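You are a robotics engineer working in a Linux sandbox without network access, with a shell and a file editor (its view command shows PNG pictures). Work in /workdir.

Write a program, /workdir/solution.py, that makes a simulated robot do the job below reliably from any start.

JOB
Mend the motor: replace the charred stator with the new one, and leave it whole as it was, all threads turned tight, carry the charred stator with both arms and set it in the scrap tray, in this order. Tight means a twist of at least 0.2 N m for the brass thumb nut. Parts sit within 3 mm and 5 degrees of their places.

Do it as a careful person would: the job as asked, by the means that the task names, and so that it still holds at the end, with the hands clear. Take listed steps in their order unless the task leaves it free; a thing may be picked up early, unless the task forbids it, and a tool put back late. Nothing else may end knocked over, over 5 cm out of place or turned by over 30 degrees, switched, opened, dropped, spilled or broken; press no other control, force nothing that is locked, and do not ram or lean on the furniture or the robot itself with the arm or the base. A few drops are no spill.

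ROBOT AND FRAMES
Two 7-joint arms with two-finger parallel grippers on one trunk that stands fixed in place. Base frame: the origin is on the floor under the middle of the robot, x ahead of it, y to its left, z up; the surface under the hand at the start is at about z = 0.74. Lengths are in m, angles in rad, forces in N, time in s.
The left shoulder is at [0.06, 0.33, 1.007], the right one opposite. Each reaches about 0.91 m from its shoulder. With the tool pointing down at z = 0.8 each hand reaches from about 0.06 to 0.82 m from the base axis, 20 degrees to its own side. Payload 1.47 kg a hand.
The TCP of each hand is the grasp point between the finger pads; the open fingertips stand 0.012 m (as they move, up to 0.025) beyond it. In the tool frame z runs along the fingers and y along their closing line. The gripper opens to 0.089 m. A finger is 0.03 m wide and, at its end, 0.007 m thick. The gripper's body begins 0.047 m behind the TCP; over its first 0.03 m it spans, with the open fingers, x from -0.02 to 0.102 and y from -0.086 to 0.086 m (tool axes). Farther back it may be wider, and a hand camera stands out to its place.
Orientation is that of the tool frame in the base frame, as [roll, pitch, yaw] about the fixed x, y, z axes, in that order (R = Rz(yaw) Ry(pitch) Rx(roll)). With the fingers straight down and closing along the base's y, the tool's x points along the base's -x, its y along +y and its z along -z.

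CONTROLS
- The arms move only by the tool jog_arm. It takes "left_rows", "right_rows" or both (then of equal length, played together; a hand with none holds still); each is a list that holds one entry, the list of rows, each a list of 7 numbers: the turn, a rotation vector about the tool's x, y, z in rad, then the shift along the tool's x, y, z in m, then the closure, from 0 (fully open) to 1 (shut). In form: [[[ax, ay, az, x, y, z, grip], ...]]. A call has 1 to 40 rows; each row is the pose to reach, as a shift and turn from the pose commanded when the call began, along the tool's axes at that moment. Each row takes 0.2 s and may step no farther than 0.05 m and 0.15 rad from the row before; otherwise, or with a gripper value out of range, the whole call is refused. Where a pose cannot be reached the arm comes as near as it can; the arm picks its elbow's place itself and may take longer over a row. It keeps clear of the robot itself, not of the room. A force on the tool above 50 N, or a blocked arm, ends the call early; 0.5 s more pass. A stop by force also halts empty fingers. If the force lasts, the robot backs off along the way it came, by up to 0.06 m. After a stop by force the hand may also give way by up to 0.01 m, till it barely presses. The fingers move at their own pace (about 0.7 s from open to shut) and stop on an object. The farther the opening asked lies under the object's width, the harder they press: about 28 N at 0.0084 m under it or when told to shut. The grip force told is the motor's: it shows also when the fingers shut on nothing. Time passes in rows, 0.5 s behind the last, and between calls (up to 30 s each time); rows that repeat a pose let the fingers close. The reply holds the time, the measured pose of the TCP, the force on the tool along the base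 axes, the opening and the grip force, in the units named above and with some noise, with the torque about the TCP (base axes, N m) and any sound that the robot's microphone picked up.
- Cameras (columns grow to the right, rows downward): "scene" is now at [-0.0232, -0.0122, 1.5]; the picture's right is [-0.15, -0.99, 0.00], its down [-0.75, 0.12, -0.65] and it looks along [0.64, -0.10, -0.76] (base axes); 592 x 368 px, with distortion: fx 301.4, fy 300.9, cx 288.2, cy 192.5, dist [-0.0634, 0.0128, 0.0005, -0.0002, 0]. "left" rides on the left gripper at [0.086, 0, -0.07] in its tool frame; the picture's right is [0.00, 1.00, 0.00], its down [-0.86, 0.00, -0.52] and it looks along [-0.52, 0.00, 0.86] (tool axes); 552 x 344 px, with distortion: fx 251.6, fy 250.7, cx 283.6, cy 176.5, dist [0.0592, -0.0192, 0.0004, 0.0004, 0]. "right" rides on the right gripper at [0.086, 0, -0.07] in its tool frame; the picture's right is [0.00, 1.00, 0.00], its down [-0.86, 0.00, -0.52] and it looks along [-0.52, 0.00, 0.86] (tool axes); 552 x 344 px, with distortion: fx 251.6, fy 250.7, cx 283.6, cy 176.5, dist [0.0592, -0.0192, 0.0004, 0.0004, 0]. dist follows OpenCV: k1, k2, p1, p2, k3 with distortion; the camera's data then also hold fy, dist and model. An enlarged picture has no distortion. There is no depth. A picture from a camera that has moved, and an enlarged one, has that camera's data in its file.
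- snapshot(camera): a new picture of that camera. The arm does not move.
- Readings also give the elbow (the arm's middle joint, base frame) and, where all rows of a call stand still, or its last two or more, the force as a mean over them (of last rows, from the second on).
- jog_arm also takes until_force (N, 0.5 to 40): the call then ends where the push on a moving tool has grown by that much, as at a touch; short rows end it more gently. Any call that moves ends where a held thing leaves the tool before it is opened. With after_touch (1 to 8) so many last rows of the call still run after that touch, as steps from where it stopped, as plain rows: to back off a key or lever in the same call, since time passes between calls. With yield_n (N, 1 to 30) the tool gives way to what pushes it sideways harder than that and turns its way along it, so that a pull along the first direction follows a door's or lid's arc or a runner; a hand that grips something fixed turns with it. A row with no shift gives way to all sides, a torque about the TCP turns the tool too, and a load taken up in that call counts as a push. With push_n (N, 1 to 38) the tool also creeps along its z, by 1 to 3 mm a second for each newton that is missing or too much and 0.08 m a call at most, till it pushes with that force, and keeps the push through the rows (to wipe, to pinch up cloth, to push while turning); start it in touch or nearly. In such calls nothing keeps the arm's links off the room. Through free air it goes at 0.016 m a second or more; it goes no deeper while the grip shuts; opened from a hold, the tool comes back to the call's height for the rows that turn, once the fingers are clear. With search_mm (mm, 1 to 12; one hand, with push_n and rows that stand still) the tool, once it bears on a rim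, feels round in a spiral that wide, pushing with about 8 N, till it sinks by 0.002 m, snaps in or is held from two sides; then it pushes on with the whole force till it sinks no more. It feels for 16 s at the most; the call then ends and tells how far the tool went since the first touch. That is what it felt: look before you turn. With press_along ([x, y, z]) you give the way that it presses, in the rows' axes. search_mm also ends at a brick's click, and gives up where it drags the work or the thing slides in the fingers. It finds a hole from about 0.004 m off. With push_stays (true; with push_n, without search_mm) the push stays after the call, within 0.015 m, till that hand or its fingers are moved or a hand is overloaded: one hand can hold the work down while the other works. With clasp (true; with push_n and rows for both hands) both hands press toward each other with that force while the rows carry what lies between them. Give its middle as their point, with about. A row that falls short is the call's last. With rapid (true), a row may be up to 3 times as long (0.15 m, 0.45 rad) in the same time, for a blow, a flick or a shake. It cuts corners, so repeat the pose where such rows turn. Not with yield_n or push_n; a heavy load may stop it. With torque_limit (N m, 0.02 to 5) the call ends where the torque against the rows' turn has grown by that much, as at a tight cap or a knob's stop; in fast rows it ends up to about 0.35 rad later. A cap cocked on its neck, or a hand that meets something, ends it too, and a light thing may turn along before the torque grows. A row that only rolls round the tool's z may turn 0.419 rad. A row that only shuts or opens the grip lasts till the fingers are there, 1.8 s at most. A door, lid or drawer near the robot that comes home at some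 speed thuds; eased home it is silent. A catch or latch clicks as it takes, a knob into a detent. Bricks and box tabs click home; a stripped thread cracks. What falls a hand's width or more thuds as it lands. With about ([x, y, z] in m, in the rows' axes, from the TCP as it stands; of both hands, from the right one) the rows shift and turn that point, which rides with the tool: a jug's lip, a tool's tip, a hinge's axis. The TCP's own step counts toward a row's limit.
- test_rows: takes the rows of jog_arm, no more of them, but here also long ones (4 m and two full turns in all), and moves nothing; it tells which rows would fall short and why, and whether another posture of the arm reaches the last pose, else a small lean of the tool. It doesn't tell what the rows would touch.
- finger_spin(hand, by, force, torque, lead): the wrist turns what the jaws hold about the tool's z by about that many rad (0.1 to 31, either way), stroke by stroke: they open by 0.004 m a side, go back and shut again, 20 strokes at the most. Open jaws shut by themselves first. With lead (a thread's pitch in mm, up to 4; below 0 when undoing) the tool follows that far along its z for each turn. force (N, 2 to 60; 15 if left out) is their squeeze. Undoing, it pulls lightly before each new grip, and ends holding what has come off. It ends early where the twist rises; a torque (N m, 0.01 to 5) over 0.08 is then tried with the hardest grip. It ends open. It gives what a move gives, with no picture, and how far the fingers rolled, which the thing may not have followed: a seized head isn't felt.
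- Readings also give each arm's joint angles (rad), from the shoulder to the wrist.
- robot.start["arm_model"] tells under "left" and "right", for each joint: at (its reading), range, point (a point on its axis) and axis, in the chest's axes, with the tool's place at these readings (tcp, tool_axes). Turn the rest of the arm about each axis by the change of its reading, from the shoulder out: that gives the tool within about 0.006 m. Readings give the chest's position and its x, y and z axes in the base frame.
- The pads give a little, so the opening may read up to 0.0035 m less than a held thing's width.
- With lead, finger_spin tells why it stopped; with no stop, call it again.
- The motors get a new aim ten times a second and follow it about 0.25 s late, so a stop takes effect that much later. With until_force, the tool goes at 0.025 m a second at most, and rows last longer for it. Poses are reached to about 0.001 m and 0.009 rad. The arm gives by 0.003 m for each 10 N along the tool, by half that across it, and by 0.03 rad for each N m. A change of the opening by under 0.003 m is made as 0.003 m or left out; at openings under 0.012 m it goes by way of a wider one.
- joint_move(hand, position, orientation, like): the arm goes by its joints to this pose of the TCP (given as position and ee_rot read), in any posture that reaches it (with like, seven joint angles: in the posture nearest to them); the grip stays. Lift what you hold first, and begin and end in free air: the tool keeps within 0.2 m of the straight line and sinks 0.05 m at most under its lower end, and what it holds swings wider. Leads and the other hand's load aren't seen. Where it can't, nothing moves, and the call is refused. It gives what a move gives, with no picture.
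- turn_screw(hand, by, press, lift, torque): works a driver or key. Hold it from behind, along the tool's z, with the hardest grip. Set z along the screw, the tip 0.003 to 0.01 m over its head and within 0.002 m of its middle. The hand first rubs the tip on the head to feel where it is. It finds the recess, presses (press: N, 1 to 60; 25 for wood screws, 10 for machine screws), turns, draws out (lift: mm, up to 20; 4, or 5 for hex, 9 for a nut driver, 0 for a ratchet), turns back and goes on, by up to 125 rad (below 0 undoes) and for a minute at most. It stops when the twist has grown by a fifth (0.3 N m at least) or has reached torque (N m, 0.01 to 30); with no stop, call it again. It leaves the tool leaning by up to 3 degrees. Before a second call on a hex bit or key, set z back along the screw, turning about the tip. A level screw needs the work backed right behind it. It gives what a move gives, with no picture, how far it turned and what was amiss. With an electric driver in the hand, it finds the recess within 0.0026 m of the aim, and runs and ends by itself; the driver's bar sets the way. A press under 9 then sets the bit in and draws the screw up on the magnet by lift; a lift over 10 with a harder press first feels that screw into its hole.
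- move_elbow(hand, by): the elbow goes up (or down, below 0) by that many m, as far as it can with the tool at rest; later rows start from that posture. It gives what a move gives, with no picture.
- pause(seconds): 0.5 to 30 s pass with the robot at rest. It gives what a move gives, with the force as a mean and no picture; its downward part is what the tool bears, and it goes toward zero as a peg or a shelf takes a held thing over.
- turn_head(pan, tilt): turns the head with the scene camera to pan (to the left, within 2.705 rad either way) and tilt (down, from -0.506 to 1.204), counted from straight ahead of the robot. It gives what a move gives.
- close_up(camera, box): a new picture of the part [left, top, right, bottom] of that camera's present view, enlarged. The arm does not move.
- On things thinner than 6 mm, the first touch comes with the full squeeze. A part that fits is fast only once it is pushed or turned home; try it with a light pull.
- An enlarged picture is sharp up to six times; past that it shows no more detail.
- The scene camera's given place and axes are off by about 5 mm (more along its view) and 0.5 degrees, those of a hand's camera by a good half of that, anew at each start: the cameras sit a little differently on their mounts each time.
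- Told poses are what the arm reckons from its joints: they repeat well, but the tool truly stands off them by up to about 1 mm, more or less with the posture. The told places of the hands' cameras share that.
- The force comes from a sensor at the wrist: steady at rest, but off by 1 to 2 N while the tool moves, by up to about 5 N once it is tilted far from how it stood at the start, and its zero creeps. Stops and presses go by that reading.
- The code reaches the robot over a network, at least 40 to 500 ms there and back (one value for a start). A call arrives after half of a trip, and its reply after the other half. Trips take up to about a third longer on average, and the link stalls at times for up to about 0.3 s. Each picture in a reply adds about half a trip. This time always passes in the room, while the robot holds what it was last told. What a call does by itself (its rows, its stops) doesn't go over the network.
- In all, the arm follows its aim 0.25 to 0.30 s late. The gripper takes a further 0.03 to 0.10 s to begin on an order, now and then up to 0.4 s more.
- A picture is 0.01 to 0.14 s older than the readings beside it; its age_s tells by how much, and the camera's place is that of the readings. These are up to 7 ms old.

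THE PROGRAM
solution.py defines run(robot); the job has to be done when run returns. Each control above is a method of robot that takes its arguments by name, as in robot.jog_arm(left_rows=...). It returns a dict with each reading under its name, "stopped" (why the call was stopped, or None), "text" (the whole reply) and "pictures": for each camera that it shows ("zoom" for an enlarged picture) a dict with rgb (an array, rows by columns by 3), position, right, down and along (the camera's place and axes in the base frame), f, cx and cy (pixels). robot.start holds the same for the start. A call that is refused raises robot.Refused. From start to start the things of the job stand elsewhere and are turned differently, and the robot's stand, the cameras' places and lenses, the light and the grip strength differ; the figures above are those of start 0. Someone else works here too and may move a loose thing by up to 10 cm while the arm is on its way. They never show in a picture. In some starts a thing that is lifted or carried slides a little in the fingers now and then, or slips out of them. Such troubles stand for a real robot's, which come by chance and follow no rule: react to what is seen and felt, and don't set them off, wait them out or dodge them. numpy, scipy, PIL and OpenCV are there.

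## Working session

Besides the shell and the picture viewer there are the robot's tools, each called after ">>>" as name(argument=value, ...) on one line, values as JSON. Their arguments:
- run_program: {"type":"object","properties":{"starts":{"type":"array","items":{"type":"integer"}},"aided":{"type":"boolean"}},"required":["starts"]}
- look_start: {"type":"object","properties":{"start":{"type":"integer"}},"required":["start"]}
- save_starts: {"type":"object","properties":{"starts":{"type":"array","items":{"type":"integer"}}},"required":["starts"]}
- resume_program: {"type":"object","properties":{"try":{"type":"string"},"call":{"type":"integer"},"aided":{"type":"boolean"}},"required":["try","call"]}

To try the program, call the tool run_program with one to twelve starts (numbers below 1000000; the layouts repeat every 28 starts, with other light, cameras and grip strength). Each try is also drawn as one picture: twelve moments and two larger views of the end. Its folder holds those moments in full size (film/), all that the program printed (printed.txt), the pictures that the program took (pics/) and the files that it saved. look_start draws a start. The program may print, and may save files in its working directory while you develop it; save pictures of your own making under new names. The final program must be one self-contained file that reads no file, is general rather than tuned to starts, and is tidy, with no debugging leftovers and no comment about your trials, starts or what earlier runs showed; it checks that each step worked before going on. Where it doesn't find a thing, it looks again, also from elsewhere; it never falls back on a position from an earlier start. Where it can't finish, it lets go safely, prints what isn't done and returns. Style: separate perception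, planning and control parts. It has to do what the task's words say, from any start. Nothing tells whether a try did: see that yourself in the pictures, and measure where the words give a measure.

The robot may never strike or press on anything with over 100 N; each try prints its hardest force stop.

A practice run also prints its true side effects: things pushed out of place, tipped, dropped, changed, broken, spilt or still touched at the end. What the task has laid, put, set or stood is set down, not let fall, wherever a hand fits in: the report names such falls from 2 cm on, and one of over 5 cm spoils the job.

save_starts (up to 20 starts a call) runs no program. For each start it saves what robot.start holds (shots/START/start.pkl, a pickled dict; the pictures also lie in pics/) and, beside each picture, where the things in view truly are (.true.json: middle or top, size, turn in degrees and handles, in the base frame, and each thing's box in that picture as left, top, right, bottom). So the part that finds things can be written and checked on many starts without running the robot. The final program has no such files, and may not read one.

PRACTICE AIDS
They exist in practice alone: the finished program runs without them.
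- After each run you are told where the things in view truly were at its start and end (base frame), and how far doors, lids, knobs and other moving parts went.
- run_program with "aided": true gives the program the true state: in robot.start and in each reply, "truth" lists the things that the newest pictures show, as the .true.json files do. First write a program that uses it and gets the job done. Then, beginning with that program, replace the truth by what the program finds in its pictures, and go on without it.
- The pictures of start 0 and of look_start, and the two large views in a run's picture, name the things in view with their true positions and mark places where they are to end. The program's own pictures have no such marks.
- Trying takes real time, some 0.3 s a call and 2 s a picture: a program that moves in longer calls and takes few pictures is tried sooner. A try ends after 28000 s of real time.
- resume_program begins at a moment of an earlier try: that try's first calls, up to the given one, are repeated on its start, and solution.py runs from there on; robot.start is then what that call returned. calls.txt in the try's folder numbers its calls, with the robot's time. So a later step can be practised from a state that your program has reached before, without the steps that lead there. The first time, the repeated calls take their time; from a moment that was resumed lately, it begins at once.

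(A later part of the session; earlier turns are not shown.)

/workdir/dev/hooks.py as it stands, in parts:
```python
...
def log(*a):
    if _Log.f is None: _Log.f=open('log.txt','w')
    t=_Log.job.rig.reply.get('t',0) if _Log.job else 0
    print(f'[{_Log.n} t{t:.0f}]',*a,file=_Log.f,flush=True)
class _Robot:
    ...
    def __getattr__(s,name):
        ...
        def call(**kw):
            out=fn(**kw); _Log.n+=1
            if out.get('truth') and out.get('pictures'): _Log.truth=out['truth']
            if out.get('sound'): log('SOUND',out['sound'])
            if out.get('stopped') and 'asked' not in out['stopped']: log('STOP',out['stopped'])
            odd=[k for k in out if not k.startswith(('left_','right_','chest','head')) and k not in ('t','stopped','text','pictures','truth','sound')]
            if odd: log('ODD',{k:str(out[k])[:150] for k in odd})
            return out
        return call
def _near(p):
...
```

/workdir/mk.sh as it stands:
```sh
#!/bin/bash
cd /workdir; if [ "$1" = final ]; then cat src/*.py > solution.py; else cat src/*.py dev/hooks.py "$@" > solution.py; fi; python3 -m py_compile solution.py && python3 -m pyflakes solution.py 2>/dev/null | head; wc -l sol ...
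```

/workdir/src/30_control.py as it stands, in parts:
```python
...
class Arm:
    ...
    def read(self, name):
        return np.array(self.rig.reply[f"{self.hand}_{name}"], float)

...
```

```bash
cd /workdir && cat src/40_job.py
```

```text
# ------------------------------------------------------------------------------------------------
# The job
# ------------------------------------------------------------------------------------------------

class Job:
    """The steps of the job. Each looks for its things anew, does its work and checks the outcome."""

    def __init__(self, robot):
        self.rig, self.bench, self.hold = Rig(robot), None, None
        self.tray_shift, self.block = np.zeros(3), None

    def steps(self):
        return ([("find the things", self.survey), ("make room", self.make_room)]
                + [(f"take off nut {k + 1}", lambda k=k: self.take_off_nut(k)) for k in range(3)]
                + [("take off the cover", self.take_off_cover), ("take off the bearing", self.take_off_bearing),
                   ("take out the charred stator", self.take_out_stator), ("fit the new stator", self.fit_stator),
                   ("fit the bearing", self.fit_bearing), ("fit the cover", self.fit_cover)]
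                + [(f"fit and tighten nut {k + 1}", lambda k=k: self.fit_nut(k)) for k in range(3)]
                + [("set the charred stator in the tray", self.scrap), ("put things back", self.put_back)])

    # Looking

    def stereo(self, arm, rings, guess, span):
        """The thing's place from two enlarged views from above, or None."""
        rays, target = [], guess
        for aside in (-0.04, 0.04):
            arm.travel(look_pose(arm.hand, target, aside=aside), OPEN)
            view = arm.view(guess, span + max(ring[0] for ring in rings) + 0.003)
            guess = find_rings(view, rings, guess, span)
            if guess is None:
                return None
            rays.append((view.position, guess))
        place = crossing(rays)
        return place if abs(place[2] - target[2]) < 0.025 else None

    def find(self, hand, rings, guess, rough=None, others=(), near=True):
        """The thing's place. If it is not near the guess, wider views search for its rough shape."""
        arm = self.rig.use(hand)
        place = self.stereo(arm, rings, guess, 0.014) if near else None
        for rise, aside in ((0.04, 0.0), (0.06, 0.07), (0.06, -0.07)):
            if place is None:
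                arm.travel(look_pose(hand, guess, rise, aside), OPEN)
                seen = find_rings(arm.view(), rough or rings, guess, 0.125, others)
                place = None if seen is None else self.stereo(arm, rings, seen, 0.014)
        if place is None:
            raise Trouble("a part is nowhere to be seen")
        return place

    def find_motor(self, hand, empty=False):
        """The top of the motor's shaft, or of its rim if it is empty."""
        bench = self.bench
        rings, rough, z = (HOUSING, HOUSING, RIM_Z) if empty else (SHAFT_END, MOTOR, SHAFT_Z)
        place = self.find(hand, rings, at_height(bench.motor, z), rough)
        if apart(place, bench.motor) > 0.006:
            arm = self.rig.arms[hand]
            arm.travel(look_pose(hand, place))
            nuts = not any(name in bench.parked for name in range(3))
            bench.yaw += wrap(find_triad(arm.view(), NUT if nuts else STUD, at_height(place, NUT_Z if nuts else STUD_Z))
                              - bench.yaw, THIRD)
        bench.motor = at_height(place, SHAFT_Z)
        return place

    def find_on_circle(self, hand, rings, index, z):
        """The top of a nut or stud of the motor."""
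        for _ in range(3):
            guess = triad(self.bench.motor, self.bench.yaw, z)[index]
            place = self.stereo(self.rig.use(hand), rings, guess, 0.007)
            if place is not None and abs(place[2] - z) < 0.004:
                return at_height(place, z)
            self.find_motor(hand)
        raise Trouble("a stud is not where it should be")

    def find_stator(self, name, near=True):
        guess = self.bench.stators[name]
        self.bench.stators[name] = self.find(nearer_hand(guess), SHAFT_END, guess, STATOR, [self.bench.motor], near)
        return self.bench.stators[name]

    def find_parked(self, hand, name, rings):
        guess = self.bench.parked[name]
        others = [top for other, top in self.bench.parked.items() if other != name]
        others += triad(self.bench.motor, self.bench.yaw, NUT_Z)
        self.bench.parked[name] = at_height(self.find(hand, rings, guess, others=others), guess[2])
        return self.bench.parked[name]

    def find_tray(self):
        arm, guess = self.rig.use("left"), self.bench.tray
        for aside in (0.0, 0.0, 0.06, -0.06, 0.0):
            arm.travel(look_pose("left", guess.middle, 0.06, aside), OPEN)
            tray = find_tray(arm.view(), guess, 0.125, 0.5)
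            if tray is not None and apart(tray.middle, guess.middle) < 0.02:
                self.bench.tray = tray
                return tray
            guess = tray or guess
        raise Trouble("the tray is nowhere to be seen")

    # Handling

    def take(self, plan):
        """Take hold of a thing. The plan looks for it and gives the grip, its top and the heading."""
        for last in (False, False, True):
            self.hold = Hold(self.rig, *plan())
            try:
                self.hold.take()
                return self.hold
            except Slip:
                self.release()
                if last:
                    raise

    def release(self):
        hold, self.hold = self.hold, None
        hold.release()

    def put(self, top, heading):
        """Carry what is held to a place, set it down there and let go."""
        self.hold.carry(at_height(top, self.hold.top[2]) if len(self.hold.pinches) > 1 else top + 0.045 * UP, heading)
        self.hold.set_down(top[2])
        self.release()

    def park(self, name, pinch, height, rings):
        """Set the small part that is held on a free spot."""
        spot = self.bench.plan_park(pinch, height)
        self.put(spot, free_heading(pinch, [spot], self.bench.posts()))
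        self.bench.parked[name] = spot
        self.find_parked(pinch.hand, name, rings)

    def take_parked(self, name, pinch, rings):
        def plan():
            top = self.find_parked(pinch.hand, name, rings)
            return (pinch,), top, free_heading(pinch, [top], self.bench.posts())

        return self.take(plan)

    def move_stator(self, look, goal, height):
        """Lift a stator with both hands and bring it over the goal at this height."""
        ends = []

        def plan():
            top = look()
            grip, first, last = plan_carry(top, goal, height, self.bench.posts(top, goal))
            ends.append(last)
            return grip, top, first

        hold = self.take(plan)
        hold.lift(height, STATOR_WEIGHT)
        hold.carry(at_height(goal, height), ends[-1])
        return hold

    def slide_tray(self, shift, order, slack):
        """Slide the tray by its near wall and by its left wall, each square to that wall."""
        goal = self.bench.tray.middle + shift
        for axis in 2 * order:
            tray = self.bench.tray
            way = (goal - tray.middle) @ tray.axes[axis] * tray.axes[axis]
            if np.linalg.norm(way) > slack:
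                wall = at_height(tray.middle + (TRAY_HALF - TRAY_WALL / 2) * tray.axes[axis] * (2 * axis - 1), TRAY_RIM_Z)
                heading = tray.yaw + (1 - axis) * np.pi / 2
                pinch = leaning(WALL_PINCH, [wall, wall + way], [heading])
                self.take(lambda: ((pinch,), wall, heading)).move(wall + way, step=0.004)
                self.release()
                self.tray_shift = self.tray_shift + self.find_tray().middle - tray.middle
        if apart(self.bench.tray.middle, goal) > 2 * slack:
            raise Trouble("the tray does not slide to its place")

    # The steps

    def survey(self):
        """Find the things with the head's camera, then true the hands' cameras on the motor."""
        self.rig.withdraw(*SIDE)
        for pan, tilt in ((-0.08, 0.86), (0.15, 0.8), (-0.3, 0.8), (0.0, 1.0)):
            self.rig.reply = self.rig.robot.turn_head(pan=pan, tilt=tilt)
            survey = Survey(View(self.rig.picture("scene")))
            motor, tray = survey.motor(), survey.tray()
            stator = None if motor is None or tray is None else survey.stator([motor, tray.middle])
            if stator is not None:
                break
        else:
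            raise Trouble("the motor, the new stator and the tray are not all to be seen")
        self.bench = Bench(at_height(motor, SHAFT_Z), at_height(stator, STAND_Z + BLOCK_LIFT), tray, survey.front_edge(motor))
        self.true_camera("right", near=False)
        self.find_stator("new", near=False)
        self.true_camera("left")
        self.find_tray()

    def true_camera(self, hand, near=True):
        arm, bench = self.rig.use(hand), self.bench
        for rolls in ((0.0, 1.4, 0.7, -0.7, -1.4), (0.3, 1.0, 1.7, -0.4, -1.1, -1.8)):
            shaft = self.find(hand, SHAFT_END, bench.motor, MOTOR, near=near)
            arm.travel(look_pose(hand, shaft))
            yaw = find_triad(arm.view(), NUT, at_height(shaft, NUT_Z))
            pictures = []
            for roll in rolls:
                arm.travel(calibration_pose(hand, shaft, roll))
                pictures.append(self.rig.picture(hand))
            fit = fit_mount(pictures, at_height(shaft, SHAFT_Z), yaw)
            if fit is not None:
                arm.mount, bench.motor, bench.yaw = fit
                bench.front = bench.motor[0] - bench.depth
                return
        raise Trouble("the motor's nuts are not all to be seen")

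    def make_room(self):
        """Bring the tray in reach of both hands, and keep spots free for the two stators."""
        legs, self.bench.kept["charred"] = self.bench.plan_tray()
        self.slide_tray(legs @ self.bench.tray.axes, (0, 1), 0.006)
        self.bench.kept["new"] = self.bench.plan_stage()

    def take_off_nut(self, index):
        pinch, first, last = plan_strokes(triad(self.bench.motor, self.bench.yaw, NUT_Z)[index])
        hold = self.take(lambda: ((pinch,), self.find_on_circle(pinch.hand, NUT, index, NUT_Z), first))
        for turned in np.arange(last - first, 2 * THREAD_TURN, last - first):
            hold.stroke(last, NUT_Z + LEAD * min(turned, THREAD_TURN))
            if turned > THREAD_TURN - 2 and hold.comes_free():
                break
            hold.regrip(first, hold.top[2])
        else:
            raise Trouble("the nut does not come off")
        hold.move(at_height(hold.top, STUD_Z + NUT_HEIGHT + 0.008), step=0.003)
        self.park(index, pinch, NUT_HEIGHT, NUT)

    def cover_pinch(self):
        return leaning(COVER_PINCH, [at_height(p, COVER_OFF_Z) for p in (self.bench.motor, self.bench.tray.middle)])

    def take_off_cover(self):
        """The empty tray serves as the cover's resting place."""
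        self.find_tray()

        def plan():
            hub = at_height(self.find_motor("left"), HUB_Z)
            return (self.cover_pinch(),), hub, bearing("left", hub)

        self.take(plan).lift(COVER_OFF_Z, COVER_WEIGHT)
        rest = at_height(self.bench.tray.middle, TRAY_FLOOR_Z + COVER_HEIGHT)
        self.put(rest, bearing("left", rest))
        self.bench.cover = rest

    def bearing_pinch(self):
        pinch = replace(BEARING_PINCH, hand=nearer_hand(self.bench.motor))
        return leaning(pinch, [at_height(self.bench.motor, BEARING_OFF_Z)])

    def take_off_bearing(self):
        pinch = self.bearing_pinch()

        def plan():
            top = at_height(self.find_motor(pinch.hand), BEARING_Z)
            return (pinch,), top, bearing(pinch.hand, top)

        self.take(plan).lift(BEARING_OFF_Z)
        self.park("bearing", pinch, BEARING_HEIGHT, BEARING)

    def take_out_stator(self):
        spot = self.bench.kept["charred"]
        hold = self.move_stator(lambda: at_height(self.find_motor("right"), SHAFT_Z), spot, OVER_MOTOR_Z)
        hold.set_down(STAND_Z)
        self.release()
        self.bench.stators["charred"] = spot

    def stage_stator(self):
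        """The new stator's place. One hand cannot lift it, so where the left one does not reach it,
        the right one first draws it nearer, block and all."""
        for _ in range(4):
            top = self.find_stator("new")
            spot = self.bench.plan_stage()
            if spot is top:
                return top
            ahead = bearing("right", top)
            heading = ahead + wrap(direction(top, spot) + np.pi / 2 - ahead, np.pi)
            hold = self.take(lambda: ((leaning(SHAFT_PINCH, [top, spot], [heading]),), self.find_stator("new"), heading))
            self.block = top if self.block is None else self.block
            hold.move(hold.top + 0.005 * UP, step=0.002)
            hold.move(spot + 0.005 * UP + 0.004 * unit(direction(top, spot)), step=0.004)
            hold.move(spot, step=0.002)
            self.release()
            self.bench.stators["new"] = self.bench.kept["new"] = spot
        raise Trouble("the new stator cannot be brought in reach of both hands")

    def fit_stator(self):
        seat = at_height(self.find_motor("right", empty=True), SHAFT_Z)
        hold = self.move_stator(self.stage_stator, seat, OVER_MOTOR_Z)
        self.bench.kept["new"] = self.bench.stators.pop("new")
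        hold.lower(SHAFT_Z + 0.036, 4.0, 0.004)
        hold.settle()
        hold.feed(SHAFT_Z + 0.021, spiral(0.002, 2), force=3.0)
        hold.feed(SHAFT_Z + 0.010, spiral(0.001, 3), force=3.0)
        hold.feed(SHAFT_Z + 0.003, spiral(0.001, 1), force=4.0)
        hold.lower(SHAFT_Z - 0.005, 4.0)
        self.release()
        if abs(self.find_motor("right")[2] - SHAFT_Z) > 0.004:
            raise Trouble("the new stator is not seated")

    def fit_bearing(self):
        pinch = self.bearing_pinch()
        shaft = self.find_motor(pinch.hand)
        hold = self.take_parked("bearing", pinch, BEARING)
        hold.carry(at_height(shaft, BEARING_OFF_Z), bearing(pinch.hand, shaft))
        hold.settle()
        hold.feed(SHAFT_Z + 0.004, spiral(0.0009, 3), force=2.0)
        hold.feed(BEARING_Z + 0.003, spiral(0.0007, 2), force=4.0)
        hold.lower(BEARING_Z - 0.004, 4.0)
        self.release()
        del self.bench.parked["bearing"]

    def fit_cover(self):
        arm, bench = self.rig.use("left"), self.bench
        shaft = self.find_motor("left")
        arm.travel(look_pose("left", shaft))
        studs = [find_rings(arm.view(stud, 0.012), STUD, stud, 0.005) for stud in triad(shaft, bench.yaw, STUD_Z)]
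        yaw = triad_yaw(shaft, bench.yaw, studs)
        bench.yaw = bench.yaw if yaw is None else yaw
        ahead, holes = bearing("left", shaft), []

        def plan():
            hub = at_height(self.find("left", COVER, bench.cover), bench.cover[2])
            holes.append(find_triad(arm.view(), HOLE, hub + (FLANGE_Z - HUB_Z) * UP))
            there = bearing("left", hub)
            return (self.cover_pinch(),), hub, there + wrap(ahead + holes[-1] - bench.yaw - there, THIRD)

        hold = self.take(plan)
        hold.lift(TRAY_RIM_Z + COVER_HEIGHT + 0.01, COVER_WEIGHT)
        hold.carry(at_height(shaft, COVER_OFF_Z), ahead)
        hold.settle()
        view = arm.view()
        hub = find_rings(view, COVER, hold.top, 0.008)
        if hub is None:
            raise Slip("the cover does not sit in the hand as it should")
        flange = hub + (FLANGE_Z - HUB_Z) * UP
        yaw = bench.yaw + wrap(find_triad(view, HOLE, flange) - bench.yaw, THIRD)
        yaw = triad_yaw(flange, yaw, [find_rings(view, HOLE, hole, 0.003) for hole in triad(flange, yaw, flange[2])])
        hold.move(hold.top + at_height(shaft - hub, 0.0), ahead + (0.0 if yaw is None else bench.yaw - yaw))
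        hold.settle()
        hold.feed(HUB_Z + 0.028, spiral(0.0013, 2))
        hold.feed(HUB_Z + 0.013, spiral(0.001, 1), [0.013 * k * side for k in range(1, 6) for side in (1, -1)])
        hold.feed(HUB_Z + 0.003, spiral(0.0008, 2), force=4.0)
        hold.lower(HUB_Z - 0.004, 4.0)
        self.release()
        if abs(self.find("left", COVER, at_height(shaft, HUB_Z))[2] - HUB_Z) > 0.004:
            raise Trouble("the cover is not seated")

    def fit_nut(self, index):
        pinch, last, first = plan_strokes(triad(self.bench.motor, self.bench.yaw, NUT_Z)[index])
        middle = (first + last) / 2
        stud = self.find_on_circle(pinch.hand, STUD, index, STUD_Z)
        hold = self.take_parked(index, pinch, NUT)
        hold.carry(at_height(stud, STUD_Z + NUT_HEIGHT + 0.008), min(first, middle + 0.85))
        hold.settle()
        hold.feed(NUT_Z + 0.011, spiral(0.0011, 3), force=2.0)
        hold.lower(NUT_Z + 0.003)
        del self.bench.parked[index]
        turned, caught = 0.0, False
        hold.stroke(max(last, middle - 0.85), hold.top[2] - 0.0012)
        for _ in range(int(2.5 * THREAD_TURN / (first - last))):
            hold.regrip(first, NUT_Z + LEAD * max(THREAD_TURN - turned, 0))
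            turned += first - last
            hold.stroke(last, NUT_Z + LEAD * max(THREAD_TURN - turned, 0))
            if not caught and turned > 8:
                caught = not hold.comes_free()
                if not caught:
                    hold.lower(NUT_Z + 0.003, 4.0)
                    turned = 0.0
            if turned > THREAD_TURN + 1:
                break
        twist = 0.0
        for _ in range(6):
            for _ in range(2):
                hold.regrip(min(first, middle + 0.85), NUT_Z)
                hold.stroke(max(last, middle - 0.85), NUT_Z, rapid=True)
            hold.regrip(middle + 0.5, NUT_Z)
            twist = max(twist, hold.twist(middle - 0.5))
            if twist > 1.2 * TIGHT:
                break
        self.release()
        if twist < TIGHT:
            print(f"Nut {index + 1} took no more than {twist:.2f} N m.")

    def scrap(self):
        self.find_tray()
        legs, _ = self.bench.plan_tray()
        self.slide_tray(legs @ self.bench.tray.axes, (0, 1), 0.006)
        place = scrap_place(self.bench.tray)
        hold = self.move_stator(lambda: at_height(self.find_stator("charred"), STAND_Z), place, OVER_TRAY_Z)
        hold.set_down(SCRAP_Z)
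        self.release()
        self.bench.stators["charred"] = place
        if self.find_tray().distance(self.find_stator("charred")) > 0:
            raise Trouble("the charred stator is not in the tray")

    def put_back(self):
        """Slide the tray and the block back to where they stood, and clear the hands."""
        if np.linalg.norm(self.tray_shift) > FREE_SHIFT:
            self.slide_tray(-self.tray_shift, (1, 0), 0.018)
        if self.block is not None:
            self.push_block(at_height(self.bench.kept["new"], BLOCK_Z), at_height(self.block, BLOCK_Z))
        self.rig.withdraw(*SIDE)

    def push_block(self, block, home):
        """Push the round block with two parted fingers, between which it finds its own way."""
        arm = self.rig.use("right")
        for _ in range(4):
            if apart(block, home) < FREE_SHIFT:
                return
            block = at_height(self.find("right", BLOCK, block), BLOCK_Z)
            heading = direction(block, home)
            start, end = [Pose(at_height(place - back * unit(heading), TABLE_Z + 0.033), heading)
                          for place, back in ((block, 0.062), (home, 0.048))]
            arm.travel(start.backed(0.04), 0.06)
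            if not self.rig.play({arm: arm.line(start, 0.005)}, until_force=4):
                self.rig.play({arm: arm.line(end, 0.005)}, until_force=10)
                block = home
            self.rig.play({arm: arm.line(arm.aim.shifted(0.04 * UP - 0.01 * unit(heading)), 0.01)})
            block = self.find("right", BLOCK, block)
        raise Trouble("the block does not slide back")

    def let_go(self):
        """Set down what is held on whatever lies under it, and clear the hands."""
        if self.hold is not None:
            if self.hold.shut:
                try:
                    self.hold.lower(self.hold.top[2] - 0.2, 3.0, 0.002)
                except Trouble:
                    pass
            self.release()
        self.rig.withdraw(*SIDE)


def run(robot):
    job = Job(robot)
    steps = job.steps()
    for index, (name, step) in enumerate(steps):
        try:
            step()
        except (Trouble, robot.Refused) as trouble:
            print(f"Could not {name}: {trouble}.")
            print("Not done: " + ", ".join(name for name, _ in steps[index:]) + ".")
            try:
                job.let_go()
            except (Trouble, robot.Refused) as trouble:
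                print(f"Could not clear the hands: {trouble}.")
            return
    print("The motor is mended and the charred stator is in the scrap tray.")
```

```bash
cd /workdir && python3 - <<'E'
import re
p='dev/hooks.py'; s=open(p).read()
old=s[s.index("            odd=[k for k in out"):s.index("            return out\n        return call")]
new="""            odd=[k for k in out if 'short' in k]
            if odd: log('SHORT',{k:str(out[k])[:80] for k in odd})
"""
s=s.replace(old,new); open(p,'w').write(s)
E
grep -a -E "take |lift|carry|lower|weigh" runs/020_start7/log.txt | grep -v ODD | cut -c1-220; grep -a ODD runs/020_start7/log.txt | head -3 | cut -c1-400; ./mk.sh
```

```text
[51 t79] take top 627.3 340.2 775.0 h 1.34 F 0.1 0.0 0.1 l: e 0.2 -0.1 0.1 F -0.1 -0.1 -0.2 w 3.2 g 18 tare -0.1 -0.1 -0.3 lean 0.00 J 0.6 0.7 -0.7 1.8 0.6 0.9 1.0
[67 t103] take top 727.8 428.5 775.0 h -0.23 F -0.1 0.1 0.0 l: e -0.0 0.1 0.3 F 0.1 -0.0 -0.3 w 2.7 g 18 tare 0.2 -0.1 -0.3 lean 0.00 J 0.1 1.0 -0.4 1.2 0.4 1.1 -0.6
[93 t148] take top 647.5 -247.8 875.2 h 2.01 F 1.0 0.6 0.1 l: e -0.8 -0.1 -0.6 F -2.1 -0.3 0.3 w 14.9 g 21 r: e 0.3 0.4 -0.2 F 1.2 0.8 -0.0 w 14.9 g 21 tare -1.8 -0.1 0.1 lean -0.79 -0.52 J 0.8 0.9 -0.1 1.2 0.9 0.4 2.0 /
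[95 t151] weigh 16.43 top 647.5 -247.8 887.2 h 2.01 F 0.1 0.1 -16.4 l: e -0.6 -0.2 -0.9 F -2.7 -1.9 -8.1 w 14.9 g 21 r: e 0.4 -0.1 -0.5 F 1.0 1.9 -8.2 w 14.9 g 21
[96 t154] lift  top 647.5 -247.8 939.0 h 2.01 F 0.2 -0.2 -16.6 l: e -0.3 -0.3 -0.9 F -2.5 -1.7 -8.5 w 14.9 g 21 r: e 0.7 -0.2 -0.4 F 0.9 1.4 -8.0 w 14.9 g 21
[97 t155] carry  top 647.4 -247.7 939.0 h 2.01 F -0.0 0.0 -16.4 l: e -0.0 -0.0 -0.9 F -2.9 -1.2 -8.0 w 14.9 g 21 r: e 1.0 0.0 -0.4 F 1.1 1.1 -8.3 w 14.9 g 21
[98 t159] lower 885.0 False top 647.4 -247.7 885.0 h 2.01 F 0.1 0.1 -16.2 l: e -0.2 0.1 -0.5 F -2.3 0.0 -8.2 w 14.9 g 20 r: e 0.8 -0.2 0.1 F 0.6 0.0 -7.9 w 14.9 g 20
[102 t163] lower 879.0 False top 647.4 -247.7 879.0 h 2.01 F -0.0 0.3 -16.4 l: e -0.7 0.6 -0.6 F -4.7 0.0 -8.7 w 14.9 g 21 r: e -0.1 0.8 -0.1 F 2.9 0.2 -7.6 w 14.9 g 21
[103 t164] lower 884.0 False top 647.4 -247.7 884.0 h 2.01 F -0.1 0.4 -16.1 l: e -0.1 0.1 -0.4 F -4.8 0.4 -8.5 w 14.9 g 21 r: e 0.2 0.4 -0.1 F 2.9 -0.1 -7.5 w 14.9 g 21
[104 t167] lower 864.0 True top 647.4 -247.7 875.1 h 2.01 F -0.6 -0.8 -13.1 l: e -0.1 1.1 0.0 F -4.1 -1.0 -7.2 w 14.9 g 21 r: e 0.5 0.7 -0.0 F 1.7 0.1 -5.8 w 14.9 g 21
[1 t0] ODD {"left joints allow a turn about the tool's z of": '[2.443, -6.283]', "right joints allow a turn about the tool's z of": '[6.283, -2.443]'}
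[3 t4] ODD {'taken': ''}
[4 t4] ODD {"right joints allow a turn about the tool's z of": '[3.665, -3.665]'}
1513 solution.py
```

```bash
cd /workdir && for s in 0 3 10; do echo == $s; grep -a -E "\] (take|lift|weigh) " runs/020_start$s/log.txt | grep -a " r: " | grep -a " l: "| cut -c1-200; done
```

```text
== 0
[79 t149] take top 577.8 -357.3 875.6 h 1.92 F -0.5 0.0 -0.1 l: e -0.4 -0.1 0.2 F -0.3 -0.1 -0.4 w 14.8 g 28 r: e 0.1 -0.6 0.1 F -0.2 -0.2 -1.6 w 14.8 g 28 tare -0.1 -0.3 -1.9 lean -0.79 -0.52 J 0.8 1
[81 t153] weigh 16.72 top 577.8 -357.3 887.6 h 1.92 F -0.2 0.5 -16.7 l: e -0.1 -0.3 -1.0 F -0.6 -0.1 -3.0 w 14.8 g 28 r: e 0.1 -0.6 -1.1 F 0.3 0.3 -15.7 w 14.8 g 28
[82 t156] lift  top 577.8 -357.3 939.0 h 1.92 F -0.1 0.1 -16.6 l: e -0.4 0.2 -1.0 F 0.2 -1.9 -4.2 w 14.8 g 28 r: e -0.1 -0.2 -0.9 F -0.4 1.7 -14.3 w 14.8 g 28
== 3
[100 t205] take top 632.3 -312.4 875.1 h 2.01 F -1.1 -0.2 0.0 l: e 0.1 0.4 -0.1 F -0.7 0.7 -0.2 w 14.7 g 27 r: e -0.1 0.6 0.4 F -1.7 -0.3 0.2 w 14.7 g 28 tare -1.3 0.5 0.0 lean -0.79 -0.52 J 0.8 1.1 0
[102 t209] weigh 16.86 top 632.3 -312.4 887.1 h 2.01 F -0.1 -0.1 -16.9 l: e 0.2 0.3 -1.6 F -1.6 0.3 -3.8 w 14.7 g 28 r: e 0.1 0.4 -1.4 F 0.2 0.0 -13.0 w 14.7 g 28
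[103 t212] lift  top 632.3 -312.4 939.0 h 2.01 F -0.0 -0.2 -16.8 l: e 0.5 -0.0 -0.6 F -1.0 0.5 -3.9 w 14.7 g 28 r: e 0.3 0.3 -0.6 F -0.3 -0.2 -12.9 w 14.7 g 28
== 10
[101 t176] take top 595.9 -338.6 875.6 h 1.92 F 1.5 0.6 -0.0 l: e 0.4 0.5 -0.0 F 0.2 0.7 0.2 w 14.8 g 26 r: e 0.3 -0.1 0.4 F 1.3 1.1 -0.0 w 14.8 g 25 tare 0.1 1.2 0.2 lean -0.79 -0.52 J 0.8 1.1 0.0 1.
[103 t180] weigh 16.17 top 595.9 -338.6 887.6 h 1.92 F -0.3 -0.3 -16.2 l: e -0.2 -0.2 -1.0 F -1.0 2.5 -3.7 w 14.8 g 26 r: e -0.4 -0.5 -0.6 F 0.8 -1.5 -12.3 w 14.8 g 26
[104 t182] lift  top 595.9 -338.6 939.0 h 1.92 F -0.2 -0.2 -17.2 l: e 0.1 -0.1 -0.7 F -0.6 1.6 -3.1 w 14.8 g 26 r: e 0.5 -0.5 -0.1 F 0.5 -0.6 -13.9 w 14.8 g 26
```

>>> run_program(starts=[0,7,3,10,5,14], aided=true)

```text
start 0: the program crashed; ended at 219 s after 113 calls; force stops 0; side effects: mr nut is still touched; picture: runs/021_start0/film.png
truly, at the start (base frame, m): new stator middle [0.578, -0.356, 0.814], turned -82.0 degrees; maroon top cover middle [0.605, -0.08, 0.811], turned -90.0 degrees; brass thumb nut middle [0.693, -0.08, 0.811], turned -90.0 degrees; brass thumb nut middle [0.561, -0.004, 0.811], turned -90.0 degrees; brass thumb nut middle [0.561, -0.156, 0.811], turned -90.0 degrees; charred stator middle [0.605, -0.08, 0.805], turned -90.0 degrees; scrap top [0.59, 0.205, 0.744], turned -94.0 degrees; scrap tray middle [0.59, 0.205, 0.757], turned -94.0 degrees; maroon motor housing middle [0.605, -0.08, 0.775], turned -90.0 degrees; round stator block middle [0.578, -0.356, 0.755], turned -82.0 degrees
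truly, at the end (base frame, m): new stator middle [0.578, -0.356, 0.814], turned -82.0 degrees; top ball bearing middle [0.605, -0.08, 0.804], turned -90.0 degrees; maroon top cover middle [0.605, -0.08, 0.811], turned -90.0 degrees; brass thumb nut middle [0.693, -0.08, 0.822], turned -54.0 degrees; brass thumb nut middle [0.561, -0.004, 0.811], turned -90.0 degrees; brass thumb nut middle [0.561, -0.156, 0.811], turned -90.0 degrees; charred stator middle [0.605, -0.08, 0.805], turned -90.0 degrees; scrap top [0.591, 0.224, 0.744], turned -94.0 degrees; maroon motor housing middle [0.605, -0.08, 0.775], turned -90.0 degrees; motor leaflet middle [0.829, -0.18, 0.873], turned -90.0 degrees; scrap tray middle [0.591, 0.224, 0.757], turned -94.0 degrees
Traceback (most recent call last):
  File "solution.py", line 1513, in run
    def run(robot): _run(_Robot(robot)); log('END')
                    ~~~~^^^^^^^^^^^^^^^
  File "solution.py", line 1432, in run
    step()
    ~~~~^^
  File "solution.py", line 1505, in g
    try: f()
         ~^^
  File "solution.py", line 1016, in <lambda>
    + [(f"take off nut {k + 1}", lambda k=k: self.take_off_nut(k)) for k in range(3)]
                                             ~~~~~~~~~~~~~~~~~^^^
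  File "solution.py", line 1215, in take_off_nut
    if turned > THREAD_TURN - 2 and hold.comes_free():
                                    ~~~~~~~~~~~~~~~^^
  File "solution.py", line 1478, in w
    msg=after(self,out,*a,**k)
  File "solution.py", line 1493, in <lambda>
    for _n in ('lift','carry','weigh','twist','comes_free'): _wrap(Hold,_n,lambda s,o,*a,**k:f"{'' if o is None else np.round(o,3)} "+_state(s))
                                                                                                                     ~~~~~~~~^^^^^
numpy._core._exceptions._UFuncOutputCastingError: Cannot cast ufunc 'multiply' output from dtype('float64') to dtype('bool') with casting rule 'same_kind'

start 7: the program crashed; ended at 353 s after 202 calls; force stops 0; side effects: mr nut is still touched; picture: runs/021_start7/film.png
truly, at the start (base frame, m): new stator middle [0.648, -0.247, 0.814], turned -73.0 degrees; maroon top cover middle [0.705, -0.03, 0.811], turned -90.0 degrees; brass thumb nut middle [0.793, -0.03, 0.811], turned -90.0 degrees; brass thumb nut middle [0.661, 0.046, 0.811], turned -90.0 degrees; brass thumb nut middle [0.661, -0.106, 0.811], turned -90.0 degrees; charred stator middle [0.705, -0.03, 0.805], turned -90.0 degrees; scrap top [0.734, 0.317, 0.744], turned -103.0 degrees; round stator block middle [0.648, -0.247, 0.755], turned -73.0 degrees; maroon motor housing middle [0.705, -0.03, 0.775], turned -90.0 degrees
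truly, at the end (base frame, m): new stator middle [0.648, -0.247, 0.814], turned -73.0 degrees; maroon top cover middle [0.705, -0.03, 0.811], turned -90.0 degrees; brass thumb nut middle [0.793, -0.031, 0.822], turned -45.0 degrees; brass thumb nut middle [0.662, 0.046, 0.811], turned -90.0 degrees; brass thumb nut middle [0.661, -0.106, 0.811], turned -90.0 degrees; charred stator middle [0.705, -0.03, 0.805], turned -90.0 degrees; scrap top [0.693, 0.274, 0.744], turned -103.0 degrees; maroon motor housing middle [0.705, -0.03, 0.775], turned -90.0 degrees; motor leaflet middle [0.927, -0.161, 0.873], turned -90.0 degrees; scrap tray middle [0.693, 0.274, 0.757], turned -103.0 degrees; round stator block middle [0.778, -0.448, 0.755], turned -71.0 degrees
Traceback (most recent call last):
  File "solution.py", line 1513, in run
    def run(robot): _run(_Robot(robot)); log('END')
                    ~~~~^^^^^^^^^^^^^^^
  File "solution.py", line 1432, in run
    step()
    ~~~~^^
  File "solution.py", line 1505, in g
    try: f()
         ~^^
  File "solution.py", line 1016, in <lambda>
    + [(f"take off nut {k + 1}", lambda k=k: self.take_off_nut(k)) for k in range(3)]
                                             ~~~~~~~~~~~~~~~~~^^^
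  File "solution.py", line 1215, in take_off_nut
    if turned > THREAD_TURN - 2 and hold.comes_free():
                                    ~~~~~~~~~~~~~~~^^
  File "solution.py", line 1478, in w
    msg=after(self,out,*a,**k)
  File "solution.py", line 1493, in <lambda>
    for _n in ('lift','carry','weigh','twist','comes_free'): _wrap(Hold,_n,lambda s,o,*a,**k:f"{'' if o is None else np.round(o,3)} "+_state(s))
                                                                                                                     ~~~~~~~~^^^^^
numpy._core._exceptions._UFuncOutputCastingError: Cannot cast ufunc 'multiply' output from dtype('float64') to dtype('bool') with casting rule 'same_kind'

start 3: the program crashed; ended at 399 s after 189 calls; force stops 0; side effects: mr nut is still touched; picture: runs/021_start3/film.png
truly, at the start (base frame, m): new stator middle [0.718, -0.428, 0.814], turned -92.0 degrees; maroon top cover middle [0.705, -0.13, 0.811], turned -90.0 degrees; brass thumb nut middle [0.793, -0.13, 0.811], turned -90.0 degrees; brass thumb nut middle [0.661, -0.054, 0.811], turned -90.0 degrees; brass thumb nut middle [0.661, -0.206, 0.811], turned -90.0 degrees; charred stator middle [0.705, -0.13, 0.805], turned -90.0 degrees; scrap top [0.769, 0.155, 0.744], turned -105.0 degrees; maroon motor housing middle [0.705, -0.13, 0.775], turned -90.0 degrees; scrap tray middle [0.769, 0.155, 0.757], turned -105.0 degrees
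truly, at the end (base frame, m): new stator middle [0.718, -0.428, 0.814], turned -92.0 degrees; maroon top cover middle [0.706, -0.129, 0.811], turned -89.0 degrees; brass thumb nut middle [0.794, -0.128, 0.821], turned -7.0 degrees; brass thumb nut middle [0.661, -0.054, 0.811], turned -88.0 degrees; brass thumb nut middle [0.665, -0.206, 0.811], turned -88.0 degrees; charred stator middle [0.706, -0.129, 0.805], turned -89.0 degrees; scrap top [0.721, 0.168, 0.744], turned -105.0 degrees; maroon motor housing middle [0.706, -0.129, 0.775], turned -89.0 degrees; motor leaflet middle [0.928, -0.275, 0.873], turned -89.0 degrees; scrap tray middle [0.721, 0.168, 0.757], turned -105.0 degrees; drying oven timer dial middle [0.572, 0.659, 1.066], turned to 0.0 degrees (shut 0.0, open 270.0)
truly, parts that move: drying oven timer dial turns from 0 (shut) to 270 (open) degrees: 0 at the start, 0 to 0 on the way, 0 at the end
Traceback (most recent call last):
  File "solution.py", line 1513, in run
    def run(robot): _run(_Robot(robot)); log('END')
                    ~~~~^^^^^^^^^^^^^^^
  File "solution.py", line 1432, in run
    step()
    ~~~~^^
  File "solution.py", line 1505, in g
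    try: f()
         ~^^
  File "solution.py", line 1016, in <lambda>
    + [(f"take off nut {k + 1}", lambda k=k: self.take_off_nut(k)) for k in range(3)]
                                             ~~~~~~~~~~~~~~~~~^^^
  File "solution.py", line 1215, in take_off_nut
    if turned > THREAD_TURN - 2 and hold.comes_free():
                                    ~~~~~~~~~~~~~~~^^
  File "solution.py", line 1478, in w
    msg=after(self,out,*a,**k)
  File "solution.py", line 1493, in <lambda>
    for _n in ('lift','carry','weigh','twist','comes_free'): _wrap(Hold,_n,lambda s,o,*a,**k:f"{'' if o is None else np.round(o,3)} "+_state(s))
                                                                                                                     ~~~~~~~~^^^^^
numpy._core._exceptions._UFuncOutputCastingError: Cannot cast ufunc 'multiply' output from dtype('float64') to dtype('bool') with casting rule 'same_kind'

start 10: the program crashed; ended at 341 s after 181 calls; force stops 0; side effects: mr nut is still touched; picture: runs/021_start10/film.png
truly, at the start (base frame, m): new stator middle [0.707, -0.435, 0.814], turned -106.0 degrees; maroon top cover middle [0.705, -0.18, 0.811], turned -90.0 degrees; brass thumb nut middle [0.793, -0.18, 0.811], turned -90.0 degrees; brass thumb nut middle [0.661, -0.104, 0.811], turned -90.0 degrees; brass thumb nut middle [0.661, -0.256, 0.811], turned -90.0 degrees; charred stator middle [0.705, -0.18, 0.805], turned -90.0 degrees; scrap top [0.792, 0.249, 0.744], turned -63.0 degrees; maroon motor housing middle [0.705, -0.18, 0.775], turned -90.0 degrees
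truly, at the end (base frame, m): new stator middle [0.707, -0.435, 0.814], turned -106.0 degrees; maroon top cover middle [0.705, -0.18, 0.811], turned -90.0 degrees; brass thumb nut middle [0.793, -0.181, 0.822], turned 13.0 degrees; brass thumb nut middle [0.662, -0.104, 0.811], turned -90.0 degrees; brass thumb nut middle [0.662, -0.256, 0.811], turned -90.0 degrees; charred stator middle [0.705, -0.18, 0.805], turned -90.0 degrees; scrap top [0.703, 0.203, 0.744], turned -63.0 degrees; maroon motor housing middle [0.705, -0.18, 0.775], turned -90.0 degrees; motor leaflet middle [0.921, -0.324, 0.873], turned -90.0 degrees; drying oven timer dial middle [0.572, 0.609, 1.066], turned to 0.0 degrees (shut 0.0, open 270.0); scrap tray middle [0.703, 0.203, 0.757], turned -63.0 degrees
truly, parts that move: drying oven timer dial turns from 0 (shut) to 270 (open) degrees: 0 at the start, 0 to 0 on the way, 0 at the end
Traceback (most recent call last):
  File "solution.py", line 1513, in run
    def run(robot): _run(_Robot(robot)); log('END')
                    ~~~~^^^^^^^^^^^^^^^
  File "solution.py", line 1432, in run
    step()
    ~~~~^^
  File "solution.py", line 1505, in g
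    try: f()
         ~^^
  File "solution.py", line 1016, in <lambda>
    + [(f"take off nut {k + 1}", lambda k=k: self.take_off_nut(k)) for k in range(3)]
                                             ~~~~~~~~~~~~~~~~~^^^
  File "solution.py", line 1215, in take_off_nut
    if turned > THREAD_TURN - 2 and hold.comes_free():
                                    ~~~~~~~~~~~~~~~^^
  File "solution.py", line 1478, in w
    msg=after(self,out,*a,**k)
  File "solution.py", line 1493, in <lambda>
    for _n in ('lift','carry','weigh','twist','comes_free'): _wrap(Hold,_n,lambda s,o,*a,**k:f"{'' if o is None else np.round(o,3)} "+_state(s))
                                                                                                                     ~~~~~~~~^^^^^
numpy._core._exceptions._UFuncOutputCastingError: Cannot cast ufunc 'multiply' output from dtype('float64') to dtype('bool') with casting rule 'same_kind'

start 5: the program crashed; ended at 412 s after 186 calls; force stops 0; side effects: mr nut is still touched; picture: runs/021_start5/film.png
truly, at the start (base frame, m): new stator middle [0.556, -0.326, 0.814], turned -100.0 degrees; maroon top cover middle [0.655, -0.08, 0.811], turned -90.0 degrees; brass thumb nut middle [0.742, -0.08, 0.811], turned -90.0 degrees; brass thumb nut middle [0.611, -0.004, 0.811], turned -90.0 degrees; brass thumb nut middle [0.611, -0.156, 0.811], turned -90.0 degrees; charred stator middle [0.655, -0.08, 0.805], turned -90.0 degrees; scrap top [0.739, 0.292, 0.744], turned -104.0 degrees; round stator block middle [0.556, -0.326, 0.755], turned -100.0 degrees; maroon motor housing middle [0.655, -0.08, 0.775], turned -90.0 degrees; scrap tray middle [0.739, 0.292, 0.757], turned -104.0 degrees
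truly, at the end (base frame, m): new stator middle [0.556, -0.326, 0.814], turned -100.0 degrees; maroon top cover middle [0.656, -0.08, 0.811], turned -89.0 degrees; brass thumb nut middle [0.743, -0.077, 0.822], turned 30.0 degrees; brass thumb nut middle [0.611, -0.005, 0.811], turned -89.0 degrees; brass thumb nut middle [0.613, -0.156, 0.811], turned -89.0 degrees; charred stator middle [0.656, -0.08, 0.805], turned -89.0 degrees; scrap top [0.653, 0.314, 0.744], turned -105.0 degrees; maroon motor housing middle [0.656, -0.08, 0.775], turned -89.0 degrees; motor leaflet middle [0.877, -0.159, 0.873], turned -89.0 degrees; scrap tray middle [0.653, 0.314, 0.757], turned -105.0 degrees
truly, parts that move: drying oven timer dial turns from 0 (shut) to 270 (open) degrees: 0 at the start, 0 to 0 on the way, 0 at the end
Traceback (most recent call last):
  File "solution.py", line 1513, in run
    def run(robot): _run(_Robot(robot)); log('END')
                    ~~~~^^^^^^^^^^^^^^^
  File "solution.py", line 1432, in run
    step()
    ~~~~^^
  File "solution.py", line 1505, in g
    try: f()
         ~^^
  File "solution.py", line 1016, in <lambda>
    + [(f"take off nut {k + 1}", lambda k=k: self.take_off_nut(k)) for k in range(3)]
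                                             ~~~~~~~~~~~~~~~~~^^^
  File "solution.py", line 1215, in take_off_nut
    if turned > THREAD_TURN - 2 and hold.comes_free():
                                    ~~~~~~~~~~~~~~~^^
  File "solution.py", line 1478, in w
    msg=after(self,out,*a,**k)
  File "solution.py", line 1493, in <lambda>
    for _n in ('lift','carry','weigh','twist','comes_free'): _wrap(Hold,_n,lambda s,o,*a,**k:f"{'' if o is None else np.round(o,3)} "+_state(s))
                                                                                                                     ~~~~~~~~^^^^^
numpy._core._exceptions._UFuncOutputCastingError: Cannot cast ufunc 'multiply' output from dtype('float64') to dtype('bool') with casting rule 'same_kind'

start 14: the program crashed; ended at 394 s after 188 calls; force stops 0; side effects: mr nut is still touched; picture: runs/021_start14/film.png
truly, at the start (base frame, m): new stator middle [0.653, -0.239, 0.814], turned -89.0 degrees; maroon top cover middle [0.655, -0.03, 0.811], turned -90.0 degrees; brass thumb nut middle [0.743, -0.03, 0.811], turned -90.0 degrees; brass thumb nut middle [0.611, 0.046, 0.811], turned -90.0 degrees; brass thumb nut middle [0.611, -0.106, 0.811], turned -90.0 degrees; charred stator middle [0.655, -0.03, 0.805], turned -90.0 degrees; scrap top [0.732, 0.294, 0.744], turned -94.0 degrees; round stator block middle [0.653, -0.239, 0.755], turned -89.0 degrees; maroon motor housing middle [0.655, -0.03, 0.775], turned -90.0 degrees
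truly, at the end (base frame, m): new stator middle [0.653, -0.239, 0.814], turned -89.0 degrees; maroon top cover middle [0.655, -0.031, 0.811], turned -92.0 degrees; brass thumb nut middle [0.742, -0.033, 0.822], turned -23.0 degrees; brass thumb nut middle [0.613, 0.046, 0.811], turned -91.0 degrees; brass thumb nut middle [0.609, -0.106, 0.811], turned -91.0 degrees; charred stator middle [0.655, -0.031, 0.805], turned -91.0 degrees; scrap top [0.662, 0.3, 0.744], turned -94.0 degrees; maroon motor housing middle [0.655, -0.031, 0.775], turned -92.0 degrees; motor leaflet middle [0.879, -0.13, 0.873], turned -90.0 degrees; scrap tray middle [0.662, 0.3, 0.757], turned -94.0 degrees
Traceback (most recent call last):
  File "solution.py", line 1513, in run
    def run(robot): _run(_Robot(robot)); log('END')
                    ~~~~^^^^^^^^^^^^^^^
  File "solution.py", line 1432, in run
    step()
    ~~~~^^
  File "solution.py", line 1505, in g
    try: f()
         ~^^
  File "solution.py", line 1016, in <lambda>
    + [(f"take off nut {k + 1}", lambda k=k: self.take_off_nut(k)) for k in range(3)]
                                             ~~~~~~~~~~~~~~~~~^^^
  File "solution.py", line 1215, in take_off_nut
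    if turned > THREAD_TURN - 2 and hold.comes_free():
                                    ~~~~~~~~~~~~~~~^^
  File "solution.py", line 1478, in w
    msg=after(self,out,*a,**k)
  File "solution.py", line 1493, in <lambda>
    for _n in ('lift','carry','weigh','twist','comes_free'): _wrap(Hold,_n,lambda s,o,*a,**k:f"{'' if o is None else np.round(o,3)} "+_state(s))
                                                                                                                     ~~~~~~~~^^^^^
numpy._core._exceptions._UFuncOutputCastingError: Cannot cast ufunc 'multiply' output from dtype('float64') to dtype('bool') with casting rule 'same_kind'
```

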